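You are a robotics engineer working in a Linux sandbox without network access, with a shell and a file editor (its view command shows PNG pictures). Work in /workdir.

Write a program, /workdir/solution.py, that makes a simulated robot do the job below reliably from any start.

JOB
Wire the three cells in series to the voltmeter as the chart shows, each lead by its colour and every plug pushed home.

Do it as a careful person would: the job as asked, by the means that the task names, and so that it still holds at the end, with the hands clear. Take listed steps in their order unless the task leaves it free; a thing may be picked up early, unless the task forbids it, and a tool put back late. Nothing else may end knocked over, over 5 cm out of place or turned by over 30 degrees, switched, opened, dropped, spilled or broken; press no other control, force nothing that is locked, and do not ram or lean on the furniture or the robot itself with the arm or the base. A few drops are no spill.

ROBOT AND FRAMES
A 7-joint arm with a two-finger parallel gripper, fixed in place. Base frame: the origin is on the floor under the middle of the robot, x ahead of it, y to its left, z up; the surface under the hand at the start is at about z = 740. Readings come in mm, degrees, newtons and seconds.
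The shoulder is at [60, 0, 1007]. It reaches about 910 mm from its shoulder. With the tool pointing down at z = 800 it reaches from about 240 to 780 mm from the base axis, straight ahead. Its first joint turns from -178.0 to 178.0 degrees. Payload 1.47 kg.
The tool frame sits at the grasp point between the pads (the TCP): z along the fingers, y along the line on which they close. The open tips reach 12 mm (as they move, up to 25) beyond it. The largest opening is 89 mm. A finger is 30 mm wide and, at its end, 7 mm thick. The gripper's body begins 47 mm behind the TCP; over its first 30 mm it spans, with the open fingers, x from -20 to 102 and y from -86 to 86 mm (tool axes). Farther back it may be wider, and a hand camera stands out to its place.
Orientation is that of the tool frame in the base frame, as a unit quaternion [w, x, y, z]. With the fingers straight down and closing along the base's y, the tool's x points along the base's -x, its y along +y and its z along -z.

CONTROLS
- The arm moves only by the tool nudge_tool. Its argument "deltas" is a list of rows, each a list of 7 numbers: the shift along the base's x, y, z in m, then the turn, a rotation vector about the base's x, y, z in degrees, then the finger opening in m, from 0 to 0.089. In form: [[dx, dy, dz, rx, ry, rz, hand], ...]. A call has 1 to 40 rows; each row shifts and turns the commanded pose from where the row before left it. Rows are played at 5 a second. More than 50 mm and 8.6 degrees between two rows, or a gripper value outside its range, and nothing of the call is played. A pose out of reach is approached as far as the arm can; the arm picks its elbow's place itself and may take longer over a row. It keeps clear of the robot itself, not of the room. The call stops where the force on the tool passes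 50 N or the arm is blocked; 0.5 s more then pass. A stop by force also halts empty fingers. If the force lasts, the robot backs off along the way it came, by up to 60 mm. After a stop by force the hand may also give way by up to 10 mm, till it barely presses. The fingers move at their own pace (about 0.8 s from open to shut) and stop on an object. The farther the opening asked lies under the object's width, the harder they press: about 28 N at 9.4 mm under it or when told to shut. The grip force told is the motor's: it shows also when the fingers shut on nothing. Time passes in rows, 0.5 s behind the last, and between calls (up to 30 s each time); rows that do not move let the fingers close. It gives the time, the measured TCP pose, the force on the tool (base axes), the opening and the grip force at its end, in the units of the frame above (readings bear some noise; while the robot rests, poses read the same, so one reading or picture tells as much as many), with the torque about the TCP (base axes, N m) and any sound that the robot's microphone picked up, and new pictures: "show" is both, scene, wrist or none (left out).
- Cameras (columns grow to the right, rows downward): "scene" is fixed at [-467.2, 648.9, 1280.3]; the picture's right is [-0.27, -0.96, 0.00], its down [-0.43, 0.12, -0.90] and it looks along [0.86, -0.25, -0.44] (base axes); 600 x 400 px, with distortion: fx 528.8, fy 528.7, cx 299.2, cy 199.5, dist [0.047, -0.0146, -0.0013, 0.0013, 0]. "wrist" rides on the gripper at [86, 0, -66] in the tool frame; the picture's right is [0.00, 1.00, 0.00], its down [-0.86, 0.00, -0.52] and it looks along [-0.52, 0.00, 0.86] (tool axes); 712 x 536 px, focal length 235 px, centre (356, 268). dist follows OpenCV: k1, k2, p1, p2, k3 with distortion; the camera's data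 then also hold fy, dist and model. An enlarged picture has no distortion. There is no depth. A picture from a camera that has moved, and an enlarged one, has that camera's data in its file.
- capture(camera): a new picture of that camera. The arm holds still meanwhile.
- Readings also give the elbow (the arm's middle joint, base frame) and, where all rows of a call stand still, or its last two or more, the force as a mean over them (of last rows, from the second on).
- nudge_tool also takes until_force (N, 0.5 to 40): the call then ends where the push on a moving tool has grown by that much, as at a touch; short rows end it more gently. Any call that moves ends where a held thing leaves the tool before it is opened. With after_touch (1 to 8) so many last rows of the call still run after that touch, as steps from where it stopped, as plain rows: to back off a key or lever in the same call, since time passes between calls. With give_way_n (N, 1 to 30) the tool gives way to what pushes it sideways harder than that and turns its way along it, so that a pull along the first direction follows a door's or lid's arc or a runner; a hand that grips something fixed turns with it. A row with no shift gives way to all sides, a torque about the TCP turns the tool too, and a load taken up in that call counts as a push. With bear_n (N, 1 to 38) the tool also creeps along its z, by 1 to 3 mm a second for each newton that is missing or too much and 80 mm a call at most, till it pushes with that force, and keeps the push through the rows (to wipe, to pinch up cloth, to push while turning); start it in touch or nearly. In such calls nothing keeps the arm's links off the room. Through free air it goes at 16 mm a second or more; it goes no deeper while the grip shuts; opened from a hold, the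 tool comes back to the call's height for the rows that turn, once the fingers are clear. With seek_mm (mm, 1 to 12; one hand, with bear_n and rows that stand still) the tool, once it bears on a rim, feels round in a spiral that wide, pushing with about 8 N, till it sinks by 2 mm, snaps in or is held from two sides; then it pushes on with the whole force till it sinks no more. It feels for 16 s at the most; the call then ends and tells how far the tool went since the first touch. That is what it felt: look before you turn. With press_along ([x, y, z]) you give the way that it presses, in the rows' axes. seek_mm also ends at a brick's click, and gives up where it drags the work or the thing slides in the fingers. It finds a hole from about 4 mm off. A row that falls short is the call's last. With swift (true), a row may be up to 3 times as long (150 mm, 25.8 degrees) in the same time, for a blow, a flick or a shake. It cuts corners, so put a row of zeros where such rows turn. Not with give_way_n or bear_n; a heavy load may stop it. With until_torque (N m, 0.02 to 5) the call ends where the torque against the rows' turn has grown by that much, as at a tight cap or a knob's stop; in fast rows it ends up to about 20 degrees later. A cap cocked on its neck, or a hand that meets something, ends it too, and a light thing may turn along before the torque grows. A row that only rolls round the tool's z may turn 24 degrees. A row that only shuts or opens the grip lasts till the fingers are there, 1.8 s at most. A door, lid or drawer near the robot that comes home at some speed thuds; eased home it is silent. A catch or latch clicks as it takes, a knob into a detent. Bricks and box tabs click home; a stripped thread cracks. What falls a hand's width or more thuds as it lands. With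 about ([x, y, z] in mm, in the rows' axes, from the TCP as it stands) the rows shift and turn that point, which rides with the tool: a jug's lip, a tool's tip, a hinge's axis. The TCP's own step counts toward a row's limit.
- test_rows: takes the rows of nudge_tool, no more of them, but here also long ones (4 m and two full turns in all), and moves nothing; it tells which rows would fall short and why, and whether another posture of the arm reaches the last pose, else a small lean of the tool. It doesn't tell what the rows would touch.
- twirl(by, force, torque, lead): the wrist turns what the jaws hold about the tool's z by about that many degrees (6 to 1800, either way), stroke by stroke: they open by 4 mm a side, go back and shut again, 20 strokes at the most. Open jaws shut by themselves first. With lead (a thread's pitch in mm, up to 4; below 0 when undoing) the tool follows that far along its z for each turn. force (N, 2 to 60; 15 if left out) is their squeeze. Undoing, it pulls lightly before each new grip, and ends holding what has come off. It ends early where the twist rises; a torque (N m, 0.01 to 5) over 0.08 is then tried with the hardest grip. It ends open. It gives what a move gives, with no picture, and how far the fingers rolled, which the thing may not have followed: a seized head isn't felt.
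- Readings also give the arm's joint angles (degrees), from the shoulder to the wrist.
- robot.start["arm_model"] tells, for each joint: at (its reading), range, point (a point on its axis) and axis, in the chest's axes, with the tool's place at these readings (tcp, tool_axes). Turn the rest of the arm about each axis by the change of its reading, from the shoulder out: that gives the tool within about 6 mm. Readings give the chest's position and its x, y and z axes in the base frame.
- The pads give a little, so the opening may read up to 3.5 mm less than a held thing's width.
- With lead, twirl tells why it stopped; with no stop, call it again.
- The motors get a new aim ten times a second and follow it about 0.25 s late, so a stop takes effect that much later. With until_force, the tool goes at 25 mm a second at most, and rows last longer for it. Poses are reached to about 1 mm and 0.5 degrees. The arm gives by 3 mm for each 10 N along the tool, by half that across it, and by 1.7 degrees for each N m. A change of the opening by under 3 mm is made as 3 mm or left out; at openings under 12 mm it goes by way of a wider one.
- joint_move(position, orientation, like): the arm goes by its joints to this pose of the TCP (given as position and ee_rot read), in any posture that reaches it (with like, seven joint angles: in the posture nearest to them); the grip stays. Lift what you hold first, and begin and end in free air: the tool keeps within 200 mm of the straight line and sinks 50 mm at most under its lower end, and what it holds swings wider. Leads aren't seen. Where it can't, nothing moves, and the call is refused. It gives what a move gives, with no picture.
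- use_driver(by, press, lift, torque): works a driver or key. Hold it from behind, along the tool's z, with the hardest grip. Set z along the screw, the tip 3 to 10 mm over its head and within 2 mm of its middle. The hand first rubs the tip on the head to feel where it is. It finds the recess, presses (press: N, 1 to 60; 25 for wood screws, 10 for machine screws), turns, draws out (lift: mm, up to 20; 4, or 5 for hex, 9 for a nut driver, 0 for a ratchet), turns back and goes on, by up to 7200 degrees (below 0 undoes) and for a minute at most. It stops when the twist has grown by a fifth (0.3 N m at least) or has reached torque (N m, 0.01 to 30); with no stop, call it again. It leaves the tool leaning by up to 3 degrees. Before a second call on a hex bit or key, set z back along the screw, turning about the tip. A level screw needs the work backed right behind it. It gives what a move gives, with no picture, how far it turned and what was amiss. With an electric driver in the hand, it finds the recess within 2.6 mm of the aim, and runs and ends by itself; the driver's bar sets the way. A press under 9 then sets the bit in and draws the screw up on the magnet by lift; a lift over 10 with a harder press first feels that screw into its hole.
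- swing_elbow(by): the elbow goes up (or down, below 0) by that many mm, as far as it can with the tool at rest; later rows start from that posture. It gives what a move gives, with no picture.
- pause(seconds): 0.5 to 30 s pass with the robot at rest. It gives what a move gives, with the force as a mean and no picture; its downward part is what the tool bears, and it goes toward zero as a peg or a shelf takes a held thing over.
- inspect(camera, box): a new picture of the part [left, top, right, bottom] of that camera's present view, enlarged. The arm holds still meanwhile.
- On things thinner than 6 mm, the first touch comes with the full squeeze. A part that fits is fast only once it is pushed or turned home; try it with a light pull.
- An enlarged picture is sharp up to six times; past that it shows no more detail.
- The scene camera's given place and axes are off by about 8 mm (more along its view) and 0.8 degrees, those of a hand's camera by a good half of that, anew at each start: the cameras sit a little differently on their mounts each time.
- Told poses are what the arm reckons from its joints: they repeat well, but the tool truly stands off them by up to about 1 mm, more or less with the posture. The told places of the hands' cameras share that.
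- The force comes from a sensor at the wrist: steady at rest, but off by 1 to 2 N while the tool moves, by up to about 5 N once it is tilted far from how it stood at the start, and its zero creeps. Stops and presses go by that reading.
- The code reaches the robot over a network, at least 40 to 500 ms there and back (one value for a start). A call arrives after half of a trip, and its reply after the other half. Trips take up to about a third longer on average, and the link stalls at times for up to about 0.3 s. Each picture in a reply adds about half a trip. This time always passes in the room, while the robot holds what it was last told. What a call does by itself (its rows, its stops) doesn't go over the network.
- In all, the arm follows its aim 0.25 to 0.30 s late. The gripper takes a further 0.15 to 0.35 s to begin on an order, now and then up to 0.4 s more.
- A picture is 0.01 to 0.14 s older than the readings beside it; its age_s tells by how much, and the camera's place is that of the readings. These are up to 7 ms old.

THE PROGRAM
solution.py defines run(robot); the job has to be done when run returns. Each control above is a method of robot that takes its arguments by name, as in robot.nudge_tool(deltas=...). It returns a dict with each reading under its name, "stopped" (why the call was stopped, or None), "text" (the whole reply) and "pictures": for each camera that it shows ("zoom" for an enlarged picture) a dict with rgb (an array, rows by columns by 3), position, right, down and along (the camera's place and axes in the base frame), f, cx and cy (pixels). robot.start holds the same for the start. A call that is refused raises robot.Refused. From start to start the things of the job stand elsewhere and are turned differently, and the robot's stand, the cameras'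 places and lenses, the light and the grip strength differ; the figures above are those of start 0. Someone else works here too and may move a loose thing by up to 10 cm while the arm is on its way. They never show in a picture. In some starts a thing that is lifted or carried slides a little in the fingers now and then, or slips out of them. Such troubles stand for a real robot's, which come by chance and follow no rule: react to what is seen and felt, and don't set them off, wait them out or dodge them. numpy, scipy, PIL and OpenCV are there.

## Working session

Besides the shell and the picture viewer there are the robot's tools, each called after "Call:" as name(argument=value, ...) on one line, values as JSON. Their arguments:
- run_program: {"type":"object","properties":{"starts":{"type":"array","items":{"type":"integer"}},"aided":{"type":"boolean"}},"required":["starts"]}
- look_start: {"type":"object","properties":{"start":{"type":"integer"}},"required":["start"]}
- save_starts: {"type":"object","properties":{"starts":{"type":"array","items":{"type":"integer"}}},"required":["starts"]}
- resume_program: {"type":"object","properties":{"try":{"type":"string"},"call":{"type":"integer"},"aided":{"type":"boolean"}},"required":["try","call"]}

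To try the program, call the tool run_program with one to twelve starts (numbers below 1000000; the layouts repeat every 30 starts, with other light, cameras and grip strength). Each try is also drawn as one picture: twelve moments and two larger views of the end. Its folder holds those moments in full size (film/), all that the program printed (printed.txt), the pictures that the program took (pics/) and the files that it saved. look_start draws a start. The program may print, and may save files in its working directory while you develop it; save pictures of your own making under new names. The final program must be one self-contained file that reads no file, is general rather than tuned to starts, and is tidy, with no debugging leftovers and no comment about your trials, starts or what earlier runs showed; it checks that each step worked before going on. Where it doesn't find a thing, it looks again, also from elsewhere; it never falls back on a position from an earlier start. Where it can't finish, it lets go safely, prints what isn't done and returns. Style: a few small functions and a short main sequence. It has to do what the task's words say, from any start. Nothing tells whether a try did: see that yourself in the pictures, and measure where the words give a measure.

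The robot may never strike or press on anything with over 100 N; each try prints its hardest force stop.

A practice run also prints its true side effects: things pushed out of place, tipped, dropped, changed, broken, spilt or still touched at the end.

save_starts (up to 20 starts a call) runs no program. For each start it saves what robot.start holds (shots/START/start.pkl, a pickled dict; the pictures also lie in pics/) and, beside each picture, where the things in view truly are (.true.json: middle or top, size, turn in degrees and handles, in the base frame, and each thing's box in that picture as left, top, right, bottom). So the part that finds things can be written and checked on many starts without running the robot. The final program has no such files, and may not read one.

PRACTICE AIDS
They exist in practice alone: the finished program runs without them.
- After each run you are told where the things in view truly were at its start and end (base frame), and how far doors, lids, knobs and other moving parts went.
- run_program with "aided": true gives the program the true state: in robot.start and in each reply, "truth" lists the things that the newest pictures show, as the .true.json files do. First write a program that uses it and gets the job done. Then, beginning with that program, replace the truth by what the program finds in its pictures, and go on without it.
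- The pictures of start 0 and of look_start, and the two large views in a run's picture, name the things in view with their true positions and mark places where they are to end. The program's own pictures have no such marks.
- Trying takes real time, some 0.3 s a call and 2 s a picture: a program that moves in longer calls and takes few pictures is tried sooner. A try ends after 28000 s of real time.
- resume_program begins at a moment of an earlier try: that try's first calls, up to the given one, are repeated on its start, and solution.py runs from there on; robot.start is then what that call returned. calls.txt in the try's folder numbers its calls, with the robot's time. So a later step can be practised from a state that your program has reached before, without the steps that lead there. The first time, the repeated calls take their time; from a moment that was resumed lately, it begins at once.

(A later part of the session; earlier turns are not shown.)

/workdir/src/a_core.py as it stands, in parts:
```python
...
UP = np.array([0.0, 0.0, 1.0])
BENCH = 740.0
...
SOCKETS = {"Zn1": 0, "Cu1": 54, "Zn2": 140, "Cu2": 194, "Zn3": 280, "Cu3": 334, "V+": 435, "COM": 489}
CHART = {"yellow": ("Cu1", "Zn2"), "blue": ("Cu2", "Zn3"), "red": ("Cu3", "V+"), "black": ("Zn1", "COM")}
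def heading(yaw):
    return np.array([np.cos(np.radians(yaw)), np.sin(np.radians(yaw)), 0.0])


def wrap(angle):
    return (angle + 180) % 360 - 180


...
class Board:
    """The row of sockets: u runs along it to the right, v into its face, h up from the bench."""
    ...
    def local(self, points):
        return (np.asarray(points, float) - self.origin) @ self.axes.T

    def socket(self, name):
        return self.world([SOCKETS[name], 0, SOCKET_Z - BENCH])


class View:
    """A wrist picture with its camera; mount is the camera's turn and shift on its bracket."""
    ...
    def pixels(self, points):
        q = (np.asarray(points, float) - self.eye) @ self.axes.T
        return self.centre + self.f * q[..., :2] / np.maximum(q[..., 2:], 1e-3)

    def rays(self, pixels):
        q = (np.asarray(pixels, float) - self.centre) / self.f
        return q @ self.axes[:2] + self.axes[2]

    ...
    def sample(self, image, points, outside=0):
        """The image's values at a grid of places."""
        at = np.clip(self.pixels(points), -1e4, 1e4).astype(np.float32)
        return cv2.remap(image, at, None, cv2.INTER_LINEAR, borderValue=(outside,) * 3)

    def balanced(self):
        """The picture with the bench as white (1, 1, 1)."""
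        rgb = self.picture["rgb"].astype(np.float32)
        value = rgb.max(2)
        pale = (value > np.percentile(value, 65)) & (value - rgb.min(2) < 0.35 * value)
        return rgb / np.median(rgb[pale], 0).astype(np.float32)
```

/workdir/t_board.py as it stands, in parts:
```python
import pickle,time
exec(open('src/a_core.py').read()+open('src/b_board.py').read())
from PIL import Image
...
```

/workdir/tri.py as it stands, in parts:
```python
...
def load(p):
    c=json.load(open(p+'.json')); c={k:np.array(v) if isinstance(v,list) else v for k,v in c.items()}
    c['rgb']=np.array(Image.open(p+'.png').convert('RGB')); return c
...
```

```bash
cd /workdir; cat > src/d_cal.py <<'E'


def face_patch(view, image, board, name, half, scale):
    """The face round a socket as seen square on, with scale pixels to the mm."""
    steps = np.arange(-half * scale, half * scale + 1) / scale
    du, dh = np.meshgrid(steps, steps)
    return view.sample(image, board.socket(name) + du[..., None] * board.axes[0] + dh[..., None] * UP)


def best_match(patch, template, scale):
    """Offset in mm of the template's best place from the patch's middle, and how well it fits."""
    fit = cv2.matchTemplate(patch, template, cv2.TM_CCOEFF_NORMED)
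    row, col = np.unravel_index(np.argmax(fit[1:-1, 1:-1]), (fit.shape[0] - 2, fit.shape[1] - 2))
    near = fit[row:row + 3, col:col + 3]
    fine = [0.5 * (a - c) / min(a - 2 * b + c, -1e-9) for a, b, c in (near[1], near[:, 1])]
    return (np.array([col, row]) + 1 + np.clip(fine, -1, 1) - (fit.shape[0] - 1) / 2) / scale, near[1, 1]


def rings(radii, values, half, scale):
    steps = np.arange(-half * scale, half * scale + 1) / scale
    return np.interp(np.hypot(*np.meshgrid(steps, steps)), radii, values).astype(np.float32)


def see_discs(view, board):
    """Pixels of the middles of the socket discs that are in plain view."""
    value, found = view.balanced().max(2), {}
    template = rings([2, 3, 11.3, 12.7], [0.3, 1, 1, 0], 14, 2)
    for name in list(SOCKETS)[:-1]:
        (du, dh), fit = best_match(face_patch(view, value, board, name, 30, 2), template, 2)
        if fit > 0.88:
            found[name] = view.pixels(board.socket(name) + du * board.axes[0] + dh * UP)
    return found


def calibrate(views, board):
    """Fits the board's pose and the camera's mount to the discs in several views."""
    sights = [(view.picture, see_discs(view, board)) for view in views]

    def misfit(x):
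        errors = [x[3:6] / 1.5, x[6:] / 10]
        for picture, discs in sights:
            view = View(picture, x[3:])
            for name, pixel in discs.items():
                place = Board(*x[:3]).socket(name)
                errors.append((view.pixels(place) - pixel) * np.linalg.norm(place - view.eye) / view.f)
        return np.concatenate(errors)

    fit = least_squares(misfit, [*board.origin[:2], board.yaw, *np.zeros(6)], loss="soft_l1")
    calibrate.res = fit.fun[6:].reshape(-1, 2); calibrate.sights = sights
    return Board(*fit.x[:3]), fit.x[3:]
E
cat > t_cal.py <<'E'
import pickle,time,glob
for f in ('a_core','b_board','c_arm','d_cal'): exec(open(f'src/{f}.py').read())
np.set_printoptions(precision=2,suppress=True,linewidth=160)
from PIL import Image
cal={}
for s in (0,2,5,10,15,17,22,25):
    log,b0=pickle.load(open(f'runs/010_start{s}/log.pkl','rb'))
    P={t:p for t,p,r in log}
    b=Board(*b0); m=np.zeros(6)
    for it in range(2):
        b,m=calibrate([View(P[t],m) for t in 'ABCDEFG'],b)
    print(s,b.origin,round(b.yaw,2),m,'rms',calibrate.res.std(0),[''.join(k[0]+k[-1] for k in d) for p,d in calibrate.sights])
    cal[s]=((*b.origin[:2],b.yaw),m)
    off={}
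    for p,d in calibrate.sights:
        v=View(p,m)
        for k,px in d.items():
            r=v.rays(px); q=v.eye+r*((b.origin-v.eye)@b.axes[1])/(r@b.axes[1]); off.setdefault(k,[]).append(b.local(q)[[0,2]])
    print('    ',*[f'{k}{np.mean(o,0).round(1)}' for k,o in off.items()])
    for sub in ('ABCD','BCD'):
        b2,m2=calibrate([View(P[t],m) for t in sub],b); print('    ',sub,b2.origin,round(b2.yaw,2),m2)
    if s==5:
        v=View(P['D'],m); val=v.balanced().max(2)
        a=np.hstack([face_patch(v,val,b,k,30,4) for k in list(SOCKETS)[2:6]]); Image.fromarray((np.clip(a[::-1],0,1)*255).astype(np.uint8)).save('v/a.png')
pickle.dump(cal,open('cal.pkl','wb'))
E
python3 t_cal.py
```

```text
0 [241.26 649.69 740.  ] 45.06 [ 0.78  0.53 -0.16  0.17 -0.19  5.54] rms [0.31 0.24] ['Z1C1Z2C2Z3C3V+', 'Z1C1Z2C2', 'Z3V+', 'Z1C1C2Z3V+', 'C1Z2C2Z3C3V+', 'Z1C1Z2C2Z3C3V+', 'Z1C1Z2C3V+']
     Zn1[-0.1 46.2] Cu1[54.  46.1] Zn2[139.9  46.1] Cu2[194.  46.] Zn3[280.  46.] Cu3[334.1  45.9] V+[435.   45.9]
     ABCD [241.36 649.86 740.  ] 45.1 [ 0.82  0.62 -0.18  0.77 -0.26  5.62]
     BCD [240.35 650.06 740.  ] 45.28 [ 0.63  0.52 -0.13  1.29  0.49  5.41]
2 [383.32 578.85 740.  ] 45.07 [ 0.08 -0.2  -0.12  3.7  -3.71 -3.62] rms [2.17 1.14] ['Z1C1Z2C2Z3C3V+', 'Z1C1Z2C2Z3C3', 'Z3C3V+', 'Z1C1C2Z3V+', 'C1Z2C2Z3C3V+', 'Z1C1Z2C2Z3C3V+', 'Z1C1Z2C3V+']
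     Zn1[ 0.1 45.9] Cu1[54. 46.] Zn2[140.   45.8] Cu2[194.  46.] Zn3[280.2  46. ] Cu3[333.4  46.4] V+[435.3  46.4]
     ABCD [387.25 576.38 740.  ] 44.71 [ 0.01 -0.02 -0.39 -0.01 -3.85 -4.37]
     BCD [389.03 576.01 740.  ] 44.53 [-0.15  0.11 -0.5  -0.96 -3.2  -4.46]
5 [314.98 648.39 740.  ] 44.68 [ 0.93 -0.11  0.03 -2.44  4.23  6.56] rms [0.47 0.5 ] ['Z1Z2C2Z3C3', 'Z1C1C2', 'Z3V+', 'Z1C1C2Z3V+', 'C1Z2C2C3V+', 'Z1C1Z2Z3C3V+', 'Z1C1Z2C3V+']
     Zn1[ 0.1 46. ] Zn2[140.  46.] Cu2[194.1  45.9] Zn3[280.1  46.2] Cu3[334.1  46. ] Cu1[54.1 45.8] V+[434.9  46. ]
     ABCD [314.76 647.84 740.  ] 44.77 [ 0.73 -0.14  0.19 -2.9   4.96  6.21]
     BCD [312.6  648.45 740.  ] 45.02 [ 0.78 -0.41  0.35 -2.23  4.78  6.2 ]
10 [241.63 577.48 740.  ] 45.09 [ 0.31 -0.67  0.08  0.72 -1.18  6.01] rms [2.97 2.58] ['Z1C1Z2C2Z3C3V+', 'Z1C1Z2C2Z3', 'Z1C1C2Z3C3', 'Z1C1Z2C2Z3', 'C1Z2C2Z3V+', 'C1Z2', 'Z1Z2C2Z3C3V+']
     Zn1[ 0.1 46. ] Cu1[54.1 46.1] Zn2[140.   45.9] Cu2[194.1  45.9] Zn3[280.   45.9] Cu3[334.1  45.9] V+[433.9  49.8]
     ABCD [242.45 577.29 740.  ] 45.01 [ 0.43 -0.67  0.04  0.03 -1.68  6.39]
     BCD [249.67 573.58 740.  ] 43.89 [ 0.47 -0.03 -0.72 -3.63 -3.03  4.69]
15 [419.54 541.39 740.  ] 44.87 [ 0.51 -0.19 -0.26 -0.01  0.39  8.88] rms [0.29 0.23] ['Z1C1Z2C2Z3C3', 'Z1C1C2', 'Z3V+', 'Z1C1C2Z3C3V+', 'C1Z2C2C3V+', 'Z1C1Z2C2Z3C3V+', 'Z1C1Z2C3V+']
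     Zn1[-0. 46.] Cu1[54.  45.9] Zn2[139.9  45.9] Cu2[194.   45.9] Zn3[280.1  46.2] Cu3[334.1  46. ] V+[434.9  46.2]
     ABCD [419.54 541.64 740.  ] 44.89 [ 0.5  -0.22 -0.25  0.09  0.47  8.93]
     BCD [418.56 542.06 740.  ] 45.04 [ 0.24 -0.38 -0.15  0.28  1.52  8.73]
17 [276.64 613.42 740.  ] 45.08 [ 0.2   0.21  0.23  0.71 -1.44  5.18] rms [0.15 0.1 ] ['Z1C1Z2C2Z3C3V+', 'Z1C1Z2C2', 'Z3C3V+', 'Z1C1C2Z3V+', 'C1Z2C2Z3C3V+', 'Z1C1Z2C2Z3C3V+', 'Z1C1Z2C3V+']
     Zn1[ 0. 46.] Cu1[54.1 46. ] Zn2[140.   45.9] Cu2[194.  46.] Zn3[280.  46.] Cu3[334.1  46. ] V+[435.   46.1]
     ABCD [276.35 613.37 740.  ] 45.14 [ 0.2   0.19  0.26  0.77 -1.5   4.99]
     BCD [276.96 613.25 740.  ] 45.07 [ 0.11  0.26  0.22  0.53 -1.15  4.91]
22 [312.85 507.54 740.  ] 45.1 [-0.32  0.48  0.1   5.11  0.39  4.15] rms [4.1  0.66] ['Z1C1Z2C2Z3C3V+', 'Z1C1C2Z3C3', 'Z3C3V+', 'Z1C1C2Z3C3V+', 'C1Z2C2Z3C3V+', 'Z1C1Z2C2Z3C3V+', 'Z1C1Z2Z3C3V+']
     Zn1[-0.  45.9] Cu1[54. 46.] Zn2[139.8  45.9] Cu2[194.  46.] Zn3[279.9  46.1] Cu3[333.4  45.4] V+[435.   46.2]
     ABCD [315.47 506.46 740.  ] 44.86 [-0.19  0.7  -0.09  3.53 -0.3   4.22]
     BCD [314.73 506.78 740.  ] 44.97 [-0.36  0.59 -0.02  3.77  0.38  4.15]
25 [349.55 613.43 740.  ] 44.83 [ 0.24  0.39  0.48 -1.46  1.33 -7.92] rms [0.37 0.3 ] ['Z1C1Z2C2Z3C3V+', 'Z1C1Z2C2Z3', 'C2Z3C3V+', 'Z1C1C2Z3V+', 'C1Z2C2C3V+', 'Z1C1Z2C2Z3C3V+', 'Z1C1Z2C3V+']
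     Zn1[-0.2 46.1] Cu1[54.  46.1] Zn2[140.1  46. ] Cu2[194.2  45.8] Zn3[279.9  46.1] Cu3[334.   45.9] V+[435.   46.1]
     ABCD [348.62 614.49 740.  ] 44.9 [ 0.2   0.64  0.47  1.46  1.41 -8.32]
     BCD [351.56 614.29 740.  ] 44.69 [-0.22  1.18  0.27  1.81  3.38 -8.89]
```

```bash
cd /workdir; cat > t_cal2.py <<'E'
import pickle,time,glob
for f in ('a_core','b_board','c_arm','d_cal'): exec(open(f'src/{f}.py').read())
np.set_printoptions(precision=2,suppress=True,linewidth=160)
from PIL import Image
cal=pickle.load(open('cal.pkl','rb')); ims=[]
for s in (2,10,22,5):
    log,b0=pickle.load(open(f'runs/010_start{s}/log.pkl','rb'))
    P={t:p for t,p,r in log}
    b=Board(*cal[s][0]); m=cal[s][1]
    for t in 'ABCDEFG':
        v=View(P[t],m);val=v.balanced().max(2);template = rings([2, 3, 11.3, 12.7], [0.3, 1, 1, 0], 14, 2)
        o=[]
        for k in list(SOCKETS)[:-1]:
            pt=face_patch(v,val,b,k,30,2); d,fit=best_match(pt,template,2)
            o.append(f'{fit:.2f}'+('*' if np.hypot(*d)>2 else ' '))
            if fit>.88 and np.hypot(*d)>2: ims.append(pt[::-1]); print(s,t,k,d)
        print(s,t,*o)
Image.fromarray((np.clip(np.hstack(ims),0,1)*255).astype(np.uint8)).save('v/a.png')
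E
python3 t_cal2.py
```

```text
2 A 0.91  0.91  0.92  0.90  0.90  0.92  0.90 
2 B 0.96  0.96  0.91  0.97  0.97  0.85* 0.00*
2 C 0.00* 0.00* 0.00* 0.70* 0.98  0.97  0.96 
2 D 0.97  0.97  0.45* 0.97  0.97  0.82  0.97 
2 E 0.44* 0.94  0.95  0.94  0.94  0.94  0.94 
2 F V+ [2.61 0.04]
2 F 0.93  0.93  0.94  0.94  0.95  0.94  0.93*
2 G 0.94  0.94  0.94  0.56* 0.59* 0.93  0.93 
10 A 0.96  0.96  0.97  0.95  0.96  0.96  0.95 
10 B 0.98  0.98  0.98  0.99  0.98  0.60* 0.00*
10 C 0.97  0.97  0.63  0.98  0.98  0.98  0.54*
10 D Cu3 [13. 15.]
10 D 0.98  0.98  0.98  0.99  0.98  0.90* 0.00*
10 E 0.22* 0.95  0.97  0.96  0.97  0.64* 0.97 
10 F 0.48  0.98  0.98  0.73* 0.00* 0.00* 0.00*
10 G V+ [10.75 15.5 ]
10 G 0.97  0.49* 0.97  0.97  0.97  0.97  1.00*
22 A 0.96  0.96  0.96  0.95  0.97  0.96  0.94 
22 B 0.98  0.98  0.88  0.99  0.97  0.85* 0.00*
22 C 0.00* 0.00* 0.00* 0.40* 0.98  0.98  0.98 
22 D 0.98  0.98  0.39* 0.98  0.98  0.98  0.98 
22 E 0.23* 0.97  0.97  0.98  0.97  0.98  0.97 
22 F 0.97  0.97  0.98  0.97  0.98  0.97  0.96 
22 G 0.97  0.97  0.97  0.73  0.94  0.97  0.96 
5 A 0.93  0.67* 0.93  0.91  0.89  0.91  0.81 
5 B 0.96  0.96  0.69* 0.98  0.82* 0.00* 0.00*
5 C 0.00* 0.00* 0.00* 0.73  0.98  0.67  0.96 
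5 D 0.96  0.97  0.68* 0.97  0.97  0.61* 0.96 
5 E 0.54* 0.94  0.95  0.94  0.66* 0.94  0.94 
5 F 0.93  0.94  0.94  0.50* 0.94  0.94  0.93 
5 G 0.94  0.93  0.94  0.46* 0.43* 0.93  0.93 
```

View /workdir/v/a.png

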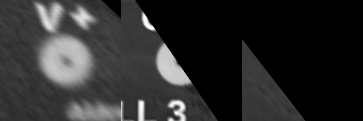

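```bash
cd /workdir; python3 - <<'E'
import re
s=open('src/d_cal.py').read()
s=s.replace("""        (du, dh), fit = best_match(face_patch(view, value, board, name, 30, 2), template, 2)
        if fit > 0.88:
            found[name] = view.pixels(board.socket(name) + du * board.axes[0] + dh * UP)
""","""        if view.shows(board.socket(name) + np.outer([-30, 30], board.axes[0])):
            (du, dh), fit = best_match(face_patch(view, value, board, name, 30, 2), template, 2)
            if fit > 0.88:
                found[name] = view.pixels(board.socket(name) + du * board.axes[0] + dh * UP)
""").replace('loss="soft_l1"','loss="cauchy", f_scale=1.5')
open('src/d_cal.py','w').write(s)
s=open('src/a_core.py').read()
s=s.replace("""    def rays(self""","""    def shows(self, points):
        at = self.pixels(points)
        return bool(np.all((at >= 0) & (at < self.picture["rgb"].shape[1::-1])))

    def rays(self""")
open('src/a_core.py','w').write(s)
E
python3 t_cal.py | grep -v Zn1 | cut -c1-110
cat > t_plug0.py <<'E'
import pickle,time,glob
for f in ('a_core','b_board','c_arm','d_cal'): exec(open(f'src/{f}.py').read())
from tri import load
from PIL import Image
cal=pickle.load(open('cal.pkl','rb')); m=cal[0][1]
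def rect(v,c,yaw,z):
    f=heading(yaw);l=heading(yaw+90); X,Y=np.meshgrid(np.arange(-60,40,.2),np.arange(-15,15,.2))
    o=v.sample(v.picture['rgb'],np.array([*c,z])+X[...,None]*f+Y[...,None]*l).copy()
    for g in range(-60,40,5): cv2.line(o,((g+60)*5,0),((g+60)*5,12 if g%10 else 150),(255,0,255) if g==0 else (0,160,0),1)
    for g in (-7,7): cv2.line(o,(0,(g+15)*5),(999,(g+15)*5),(0,160,0),1)
    return o
ims=[]
for p,c,yaw in [('runs/004_start0/pics/003_wrist',(245,488),70),('runs/004_start0/pics/005_wrist',(245,488),70),('runs/005_start0/pics/022_zoom',(245,488),70),('runs/004_start0/pics/002_wrist',(346,304),35),('runs/004_start0/pics/009_wrist',(616,154),40)]:
    v=View(load(p),m); ims.append(np.hstack([rect(v,c,yaw,z) for z in (747,753.5)]))
Image.fromarray(np.vstack(ims)).save('v/a.png')
E
python3 t_plug0.py
```

```text
0 [241.28 649.68 740.  ] 45.06 [ 0.78  0.53 -0.16  0.16 -0.19  5.53] rms [0.31 0.24] ['Z1C1Z2C2Z3C3V+', 'Z1C1Z
     ABCD [241.36 649.86 740.  ] 45.1 [ 0.82  0.62 -0.18  0.77 -0.26  5.61]
     BCD [240.34 650.06 740.  ] 45.28 [ 0.63  0.52 -0.13  1.29  0.48  5.41]
2 [388.59 575.85 740.  ] 44.69 [ 0.12 -0.2  -0.36 -2.02 -3.79 -2.76] rms [0.76 0.26] ['Z1C1Z2C2Z3C3V+', 'Z1C1Z
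     ABCD [387.74 576.21 740.  ] 44.68 [ 0.05 -0.03 -0.41 -0.52 -4.01 -4.16]
     BCD [388.89 576.02 740.  ] 44.55 [-0.14  0.07 -0.48 -1.06 -3.23 -4.4 ]
5 [314.95 648.42 740.  ] 44.68 [ 0.93 -0.11  0.03 -2.4   4.2   6.57] rms [0.47 0.5 ] ['Z1Z2C2Z3C3', 'Z1C1C2', 
     ABCD [314.76 647.84 740.  ] 44.77 [ 0.73 -0.14  0.19 -2.9   4.96  6.21]
     BCD [312.59 648.45 740.  ] 45.02 [ 0.78 -0.41  0.35 -2.22  4.78  6.2 ]
10 [241.52 577.62 740.  ] 45.1 [ 0.28 -0.57  0.1   1.51 -0.92  5.94] rms [0.17 0.09] ['Z1C1Z2C2Z3C3V+', 'Z1C1Z
     ABCD [240.64 577.86 740.  ] 45.23 [ 0.33 -0.6   0.19  2.17 -1.15  6.01]
     BCD [245.85 575.47 740.  ] 44.51 [ 0.04 -0.15 -0.39 -0.38 -0.46  4.69]
15 [419.56 541.38 740.  ] 44.87 [ 0.52 -0.19 -0.26 -0.05  0.37  8.9 ] rms [0.3  0.23] ['Z1C1Z2C2Z3C3', 'Z1C1C2
     ABCD [419.56 541.64 740.  ] 44.89 [ 0.5  -0.22 -0.25  0.07  0.46  8.94]
     BCD [418.67 542.03 740.  ] 45.02 [ 0.25 -0.37 -0.16  0.22  1.48  8.74]
17 [276.64 613.43 740.  ] 45.08 [ 0.2   0.21  0.23  0.69 -1.45  5.2 ] rms [0.15 0.1 ] ['Z1C1Z2C2Z3C3V+', 'Z1C1
     ABCD [276.35 613.37 740.  ] 45.14 [ 0.2   0.19  0.26  0.77 -1.51  4.99]
     BCD [276.96 613.25 740.  ] 45.07 [ 0.11  0.26  0.22  0.53 -1.15  4.91]
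22 [314.76 506.59 740.  ] 44.96 [-0.17  0.51 -0.01  3.23 -0.33  4.47] rms [0.39 0.17] ['Z1C1Z2C2Z3C3V+', 'Z1C1
     ABCD [315.75 506.36 740.  ] 44.84 [-0.16  0.7  -0.11  3.23 -0.44  4.35]
     BCD [314.49 506.76 740.  ] 45.01 [-0.34  0.54 -0.    3.71  0.32  4.2 ]
25 [349.15 613.51 740.  ] 44.86 [ 0.2   0.38  0.51 -1.16  1.46 -8.1 ] rms [0.35 0.29] ['Z1C1Z2C2Z3C3V+', 'Z1C1
     ABCD [350.27 613.85 740.  ] 44.73 [ 0.23  0.49  0.42 -1.11  1.47 -7.55]
     BCD [347.54 614.61 740.  ] 45.1 [ 0.13  0.17  0.62 -0.15  1.96 -7.59]
```

View /workdir/v/a.png

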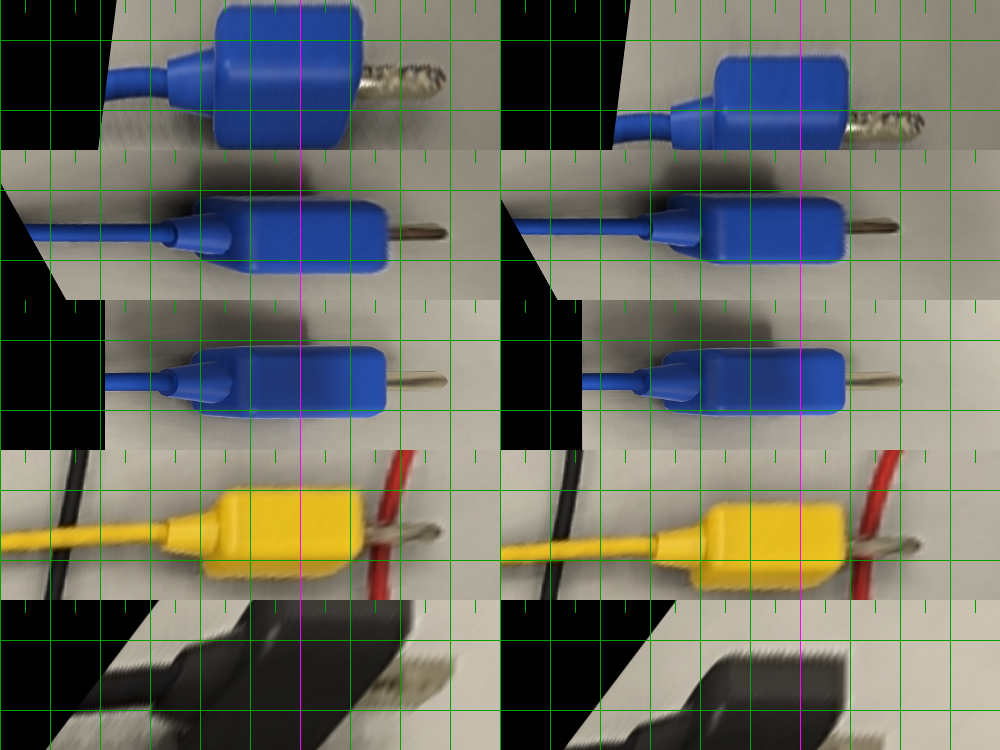

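```bash
cd /workdir; cat > src/e_plug.py <<'E'


# A plug along its own axis, from its middle: relief -27.5 to -17.5, body to 9.5, pin to 27.5.
TIP, SHOULDER_AT, BACK, TAIL = 27.5, 9.5, -17.5, -27.5
LYING_Z = BENCH + 7
BODY = np.array([(x, y, z) for x in (BACK + 2, SHOULDER_AT - 2) for y in (-5, 5) for z in (-5, 5)])
HUES = {"red": (-20, 12), "yellow": (36, 65), "blue": (205, 250)}


class Plug:
    def __init__(self, colour, middle, yaw, pitch=0.0, fit=0.0):
        self.colour, self.middle, self.yaw, self.pitch, self.fit = colour, np.array(middle), yaw, pitch, fit
        self.axes = Rotation.from_euler("ZY", [yaw, -pitch], degrees=True).as_matrix().T

    def world(self, points):
        return self.middle + np.asarray(points, float) @ self.axes


def colour_map(rgb, colour):
    """How much each pixel looks like a lead of that colour, from 0 to 1."""
    hue, saturation, value = cv2.split(cv2.cvtColor(cv2.GaussianBlur(rgb, (0, 0), 0.6), cv2.COLOR_RGB2HSV))
    if colour == "black":
        return np.clip((0.62 - value) / 0.3, 0, 1) * np.clip((0.16 - saturation * value) / 0.06, 0, 1)
    low, high = HUES[colour]
    return np.clip((saturation - 0.15) / 0.4, 0, 1) * ((hue - low) % 360 < high - low) * np.clip(value / 0.15, 0, 1)


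def outline(view, plug, count=48):
    """Pixels round the silhouette of the plug's body, their outward normals and the pixels per mm."""
    scale = view.f / ((plug.middle - view.eye) @ view.axes[2])
    corners = view.pixels(plug.world(BODY))
    turn = np.linspace(0, 2 * np.pi, 24, endpoint=False)
    rounded = corners[:, None] + 2 * scale * np.stack([np.cos(turn), np.sin(turn)], 1)
    hull = rounded.reshape(-1, 2)[cv2.convexHull(rounded.reshape(-1, 2).astype(np.float32), returnPoints=False)[:, 0]]
    sides = np.roll(hull, -1, 0) - hull
    ends = np.cumsum(np.linalg.norm(sides, axis=1))
    along = np.linspace(0, ends[-1], count, endpoint=False)
    i = np.searchsorted(ends, along, side="right")
    sides = sides[i] / np.linalg.norm(sides[i], axis=1, keepdims=True)
    return np.roll(hull, -1, 0)[i] - sides * (ends[i] - along)[:, None], sides[:, ::-1] * [1, -1], scale


def values(image, pixels):
    return cv2.remap(image, np.clip(pixels, -1e4, 1e4).reshape(1, -1, 2).astype(np.float32), None,
                     cv2.INTER_LINEAR).reshape(pixels.shape[:-1])


def likeness(view, shade, plug):
    """How well a colour map shows the plug: body filled, edge clear, relief at the tail and none at the pin."""
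    edge, normal, scale = outline(view, plug)
    steps = np.array([0.5, 1.5, 3.0])[:, None, None] * scale * normal
    body = values(shade, edge - steps).mean() - values(shade, edge + steps).mean()
    tail = values(shade, view.pixels(plug.world([(x, 0, 0) for x in (-24, -27, -30, -34)]))).mean()
    pin = values(shade, view.pixels(plug.world([(x, 0, 0) for x in (22, 25, 29, 32)]))).mean()
    return 0.8 * body + 0.2 * (tail - pin)


def fit_lying(view, shade, colour, place):
    """The best pose of a plug that lies on the bench with its body near the place."""
    def plug(x):
        return Plug(colour, np.array([x[0], x[1], LYING_Z]) + 4 * heading(x[2]), x[2])

    def refine(x):
        return minimize(lambda x: -likeness(view, shade, plug(x)), x, method="Nelder-Mead",
                        options={"initial_simplex": x + np.vstack([np.zeros(3), np.diag([2, 2, 8])]),
                                 "xatol": 0.15, "fatol": 1e-3})

    yaw = max(range(0, 360, 15), key=lambda yaw: likeness(view, shade, plug([*place[:2], yaw])))
    best = min((refine(np.array([*place[:2], yaw + flip])) for flip in (0, 180)), key=lambda r: r.fun)
    found = plug(best.x)
    found.fit = -best.fun
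    return found


def find_plugs(view, grid, usable):
    """The plugs that lie on a 1 mm grid of places, and for each colour where on the grid it shows."""
    rgb, plugs, masks = view.balanced(), [], {}
    for colour in CHART:
        shade = colour_map(rgb, colour)
        masks[colour] = (view.sample(shade, grid) > 0.45) & usable
        depth = cv2.distanceTransform(masks[colour].astype(np.uint8), cv2.DIST_L2, 5)
        depth[cv2.dilate((depth > 15).astype(np.uint8), np.ones((61, 61))) > 0] = 0
        depth = cv2.GaussianBlur(depth, (0, 0), 3)
        for _ in range(6):
            peak = np.unravel_index(np.argmax(depth), depth.shape)
            if depth[peak] < 3.2:
                break
            plug = fit_lying(view, shade, colour, grid[peak])
            depth[np.linalg.norm(grid - grid[peak], axis=2) < 13] = 0
            if plug.fit > 0.45 and all(np.linalg.norm(p.middle - plug.middle) > 11 for p in plugs):
                plugs.append(plug)
    return plugs, masks
E
cat > t_plug.py <<'E'
import pickle,time,glob,json
for f in ('a_core','b_board','c_arm','d_cal','e_plug'): exec(open(f'src/{f}.py').read())
np.set_printoptions(precision=1,suppress=True,linewidth=160)
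from PIL import Image
cal=pickle.load(open('cal.pkl','rb')); ims=[]
for s in (0,2,5,15,17,22,25):
    log,b0=pickle.load(open(f'runs/010_start{s}/log.pkl','rb'))
    P={t:p for t,p,r in log}
    T=[t for t in json.load(open(f'shots/{s}/pics/000_scene.true.json'))['things']+json.load(open(f'shots/{s}/pics/000_wrist.true.json'))['things'] if 'plug' in t['name']]
    b=Board(*cal[s][0]); m=cal[s][1]
    U,V=np.meshgrid(np.arange(-220,720.),np.arange(40,-330.,-1)); grid=b.world(np.stack([U,V,7+0*U],-1)); usable=(V<-6)|(U<-55)|(U>550)
    for t in ('A','F'):
        v=View(P[t],m); t0=time.time(); plugs,masks=find_plugs(v,grid,usable); o=[]
        im=v.sample(v.picture['rgb'],grid).copy()
        for p in plugs:
            q=min((x for x in T if x['name'].startswith(p.colour)),key=lambda x:np.linalg.norm(x['centre']-p.middle))
            e=(p.middle-q['centre'])@p.axes.T
            o.append(f"{p.colour[:3]}{p.fit:.2f}({e[0]:.1f},{e[1]:.1f},{wrap(p.yaw-q['yaw']-90):.0f})")
            a,c=[(int(x[0]+220),int(40-x[1])) for x in b.local(p.world([(TAIL,0,0),(TIP,0,0)]))]
            cv2.arrowedLine(im,a,c,(0,255,0),1)
        print(s,t,f'{time.time()-t0:.1f}s',*o)
        if t=='A': ims.append(im)
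ims.append(0*im)
Image.fromarray(np.vstack([np.hstack(ims[i:i+2]) for i in range(0,8,2)])).save('v/a.png')
E
python3 t_plug.py
```

```text
0 A 1.0s yel0.73(0.7,1.8,0) yel0.72(0.2,1.7,0) blu0.74(1.5,1.5,-0) blu0.76(0.6,2.1,-0) red0.74(-0.0,1.9,-0) red0.70(1.0,2.1,0) bla0.72(0.0,2.8,-2) bla0.61(-0.3,2.6,4) bla0.52(-5.3,-233.9,-98)
0 F 0.9s yel0.74(-0.1,1.9,1) blu0.78(0.8,1.3,-1) blu0.79(0.4,1.7,0) red0.77(-0.3,2.2,2) red0.75(0.4,2.0,1) bla0.66(-0.7,2.0,3)
2 A 0.9s yel0.68(-0.5,-3.5,-1) yel0.71(0.0,-3.3,0) blu0.67(0.9,-3.2,1) blu0.66(0.7,-3.6,-0) red0.66(-0.2,-4.3,-0) red0.67(1.4,-4.2,-1) bla0.50(60.5,-240.3,-99) bla0.62(-1.3,-1.7,-1)
2 F 0.9s yel0.75(-0.7,-3.8,-1) blu0.73(-0.6,-4.9,-1) blu0.73(-0.3,-5.1,0) red0.72(-1.1,-5.3,-1) red0.74(-0.4,-5.6,1) bla0.54(2.4,-5.4,2)
5 A 1.0s yel0.66(-1.1,-1.1,-0) yel0.62(0.9,-1.1,1) blu0.56(0.9,1.6,2) blu0.60(0.7,-0.0,0) red0.66(0.2,-1.5,-0) red0.63(1.3,-1.4,0) bla0.51(8.1,3.4,174)
5 F 0.7s yel0.66(0.3,-1.1,3) blu0.65(0.0,1.3,1) blu0.72(0.2,-0.1,-0) red0.72(-0.4,-1.2,-0) red0.72(0.1,-1.3,-1) bla0.62(-0.5,-2.0,1)
15 A 1.0s yel0.68(-0.6,-1.5,1) yel0.68(-0.1,-2.0,0) blu0.65(-0.8,-0.4,2) blu0.70(-1.5,-0.6,0) red0.66(-0.4,-0.6,-1) red0.66(-1.2,-1.1,0) bla0.64(-1.8,-2.1,-3) bla0.67(-1.6,-2.1,-1)
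15 F 0.7s yel0.66(-1.5,-1.5,3) blu0.75(-1.2,-0.7,0) blu0.79(-1.9,-0.7,0) red0.73(-1.1,-0.1,-1) red0.73(-1.7,-0.6,-1) bla0.65(-2.1,-1.8,-1)
17 A 0.9s yel0.72(-0.3,0.2,-0) yel0.70(0.1,0.7,1) blu0.74(-0.9,1.6,1) blu0.76(-1.5,1.3,-0) red0.71(0.5,1.1,-1) red0.75(-0.3,0.7,0) bla0.68(-0.2,1.9,3) bla0.73(-1.1,-0.3,-1) bla0.49(44.6,-221.1,-101)
17 F 1.0s yel0.73(0.2,0.3,-2) yel0.75(0.1,0.9,1) blu0.77(-0.8,1.5,0) blu0.79(-1.3,0.8,0) red0.76(0.5,1.3,1) red0.78(-0.3,0.6,1) bla0.72(-1.3,-0.1,-1)
22 A 1.0s yel0.71(0.1,-1.1,1) yel0.69(0.4,-0.9,1) blu0.73(0.9,-0.0,0) blu0.74(0.3,-0.4,-0) red0.74(0.2,-0.1,1) red0.72(0.3,-1.6,-0) bla0.73(-0.2,-1.0,1) bla0.53(8.0,0.7,-175)
22 F 1.0s yel0.73(-0.0,-1.2,2) yel0.74(-0.2,-1.3,1) blu0.77(1.4,-0.6,0) blu0.80(0.7,-1.2,0) red0.77(-0.1,-2.1,0) red0.76(0.0,-1.1,1) bla0.45(-185.0,337.5,101) bla0.47(197.0,-359.8,-72)
25 A 1.1s yel0.64(0.9,0.3,0) yel0.72(0.7,0.3,-0) blu0.71(1.2,1.7,2) blu0.72(0.9,1.3,2) red0.70(0.6,0.6,1) red0.73(0.2,0.2,0) bla0.73(0.4,0.4,0) bla0.64(-0.9,0.5,-3) bla0.59(27.7,247.4,81)
25 F 1.0s yel0.51(7.8,-0.8,-179) yel0.77(-0.1,0.3,-0) blu0.73(0.3,0.7,2) blu0.76(0.6,0.3,-0) red0.74(-0.1,0.3,0) red0.76(-0.6,0.4,1)
```

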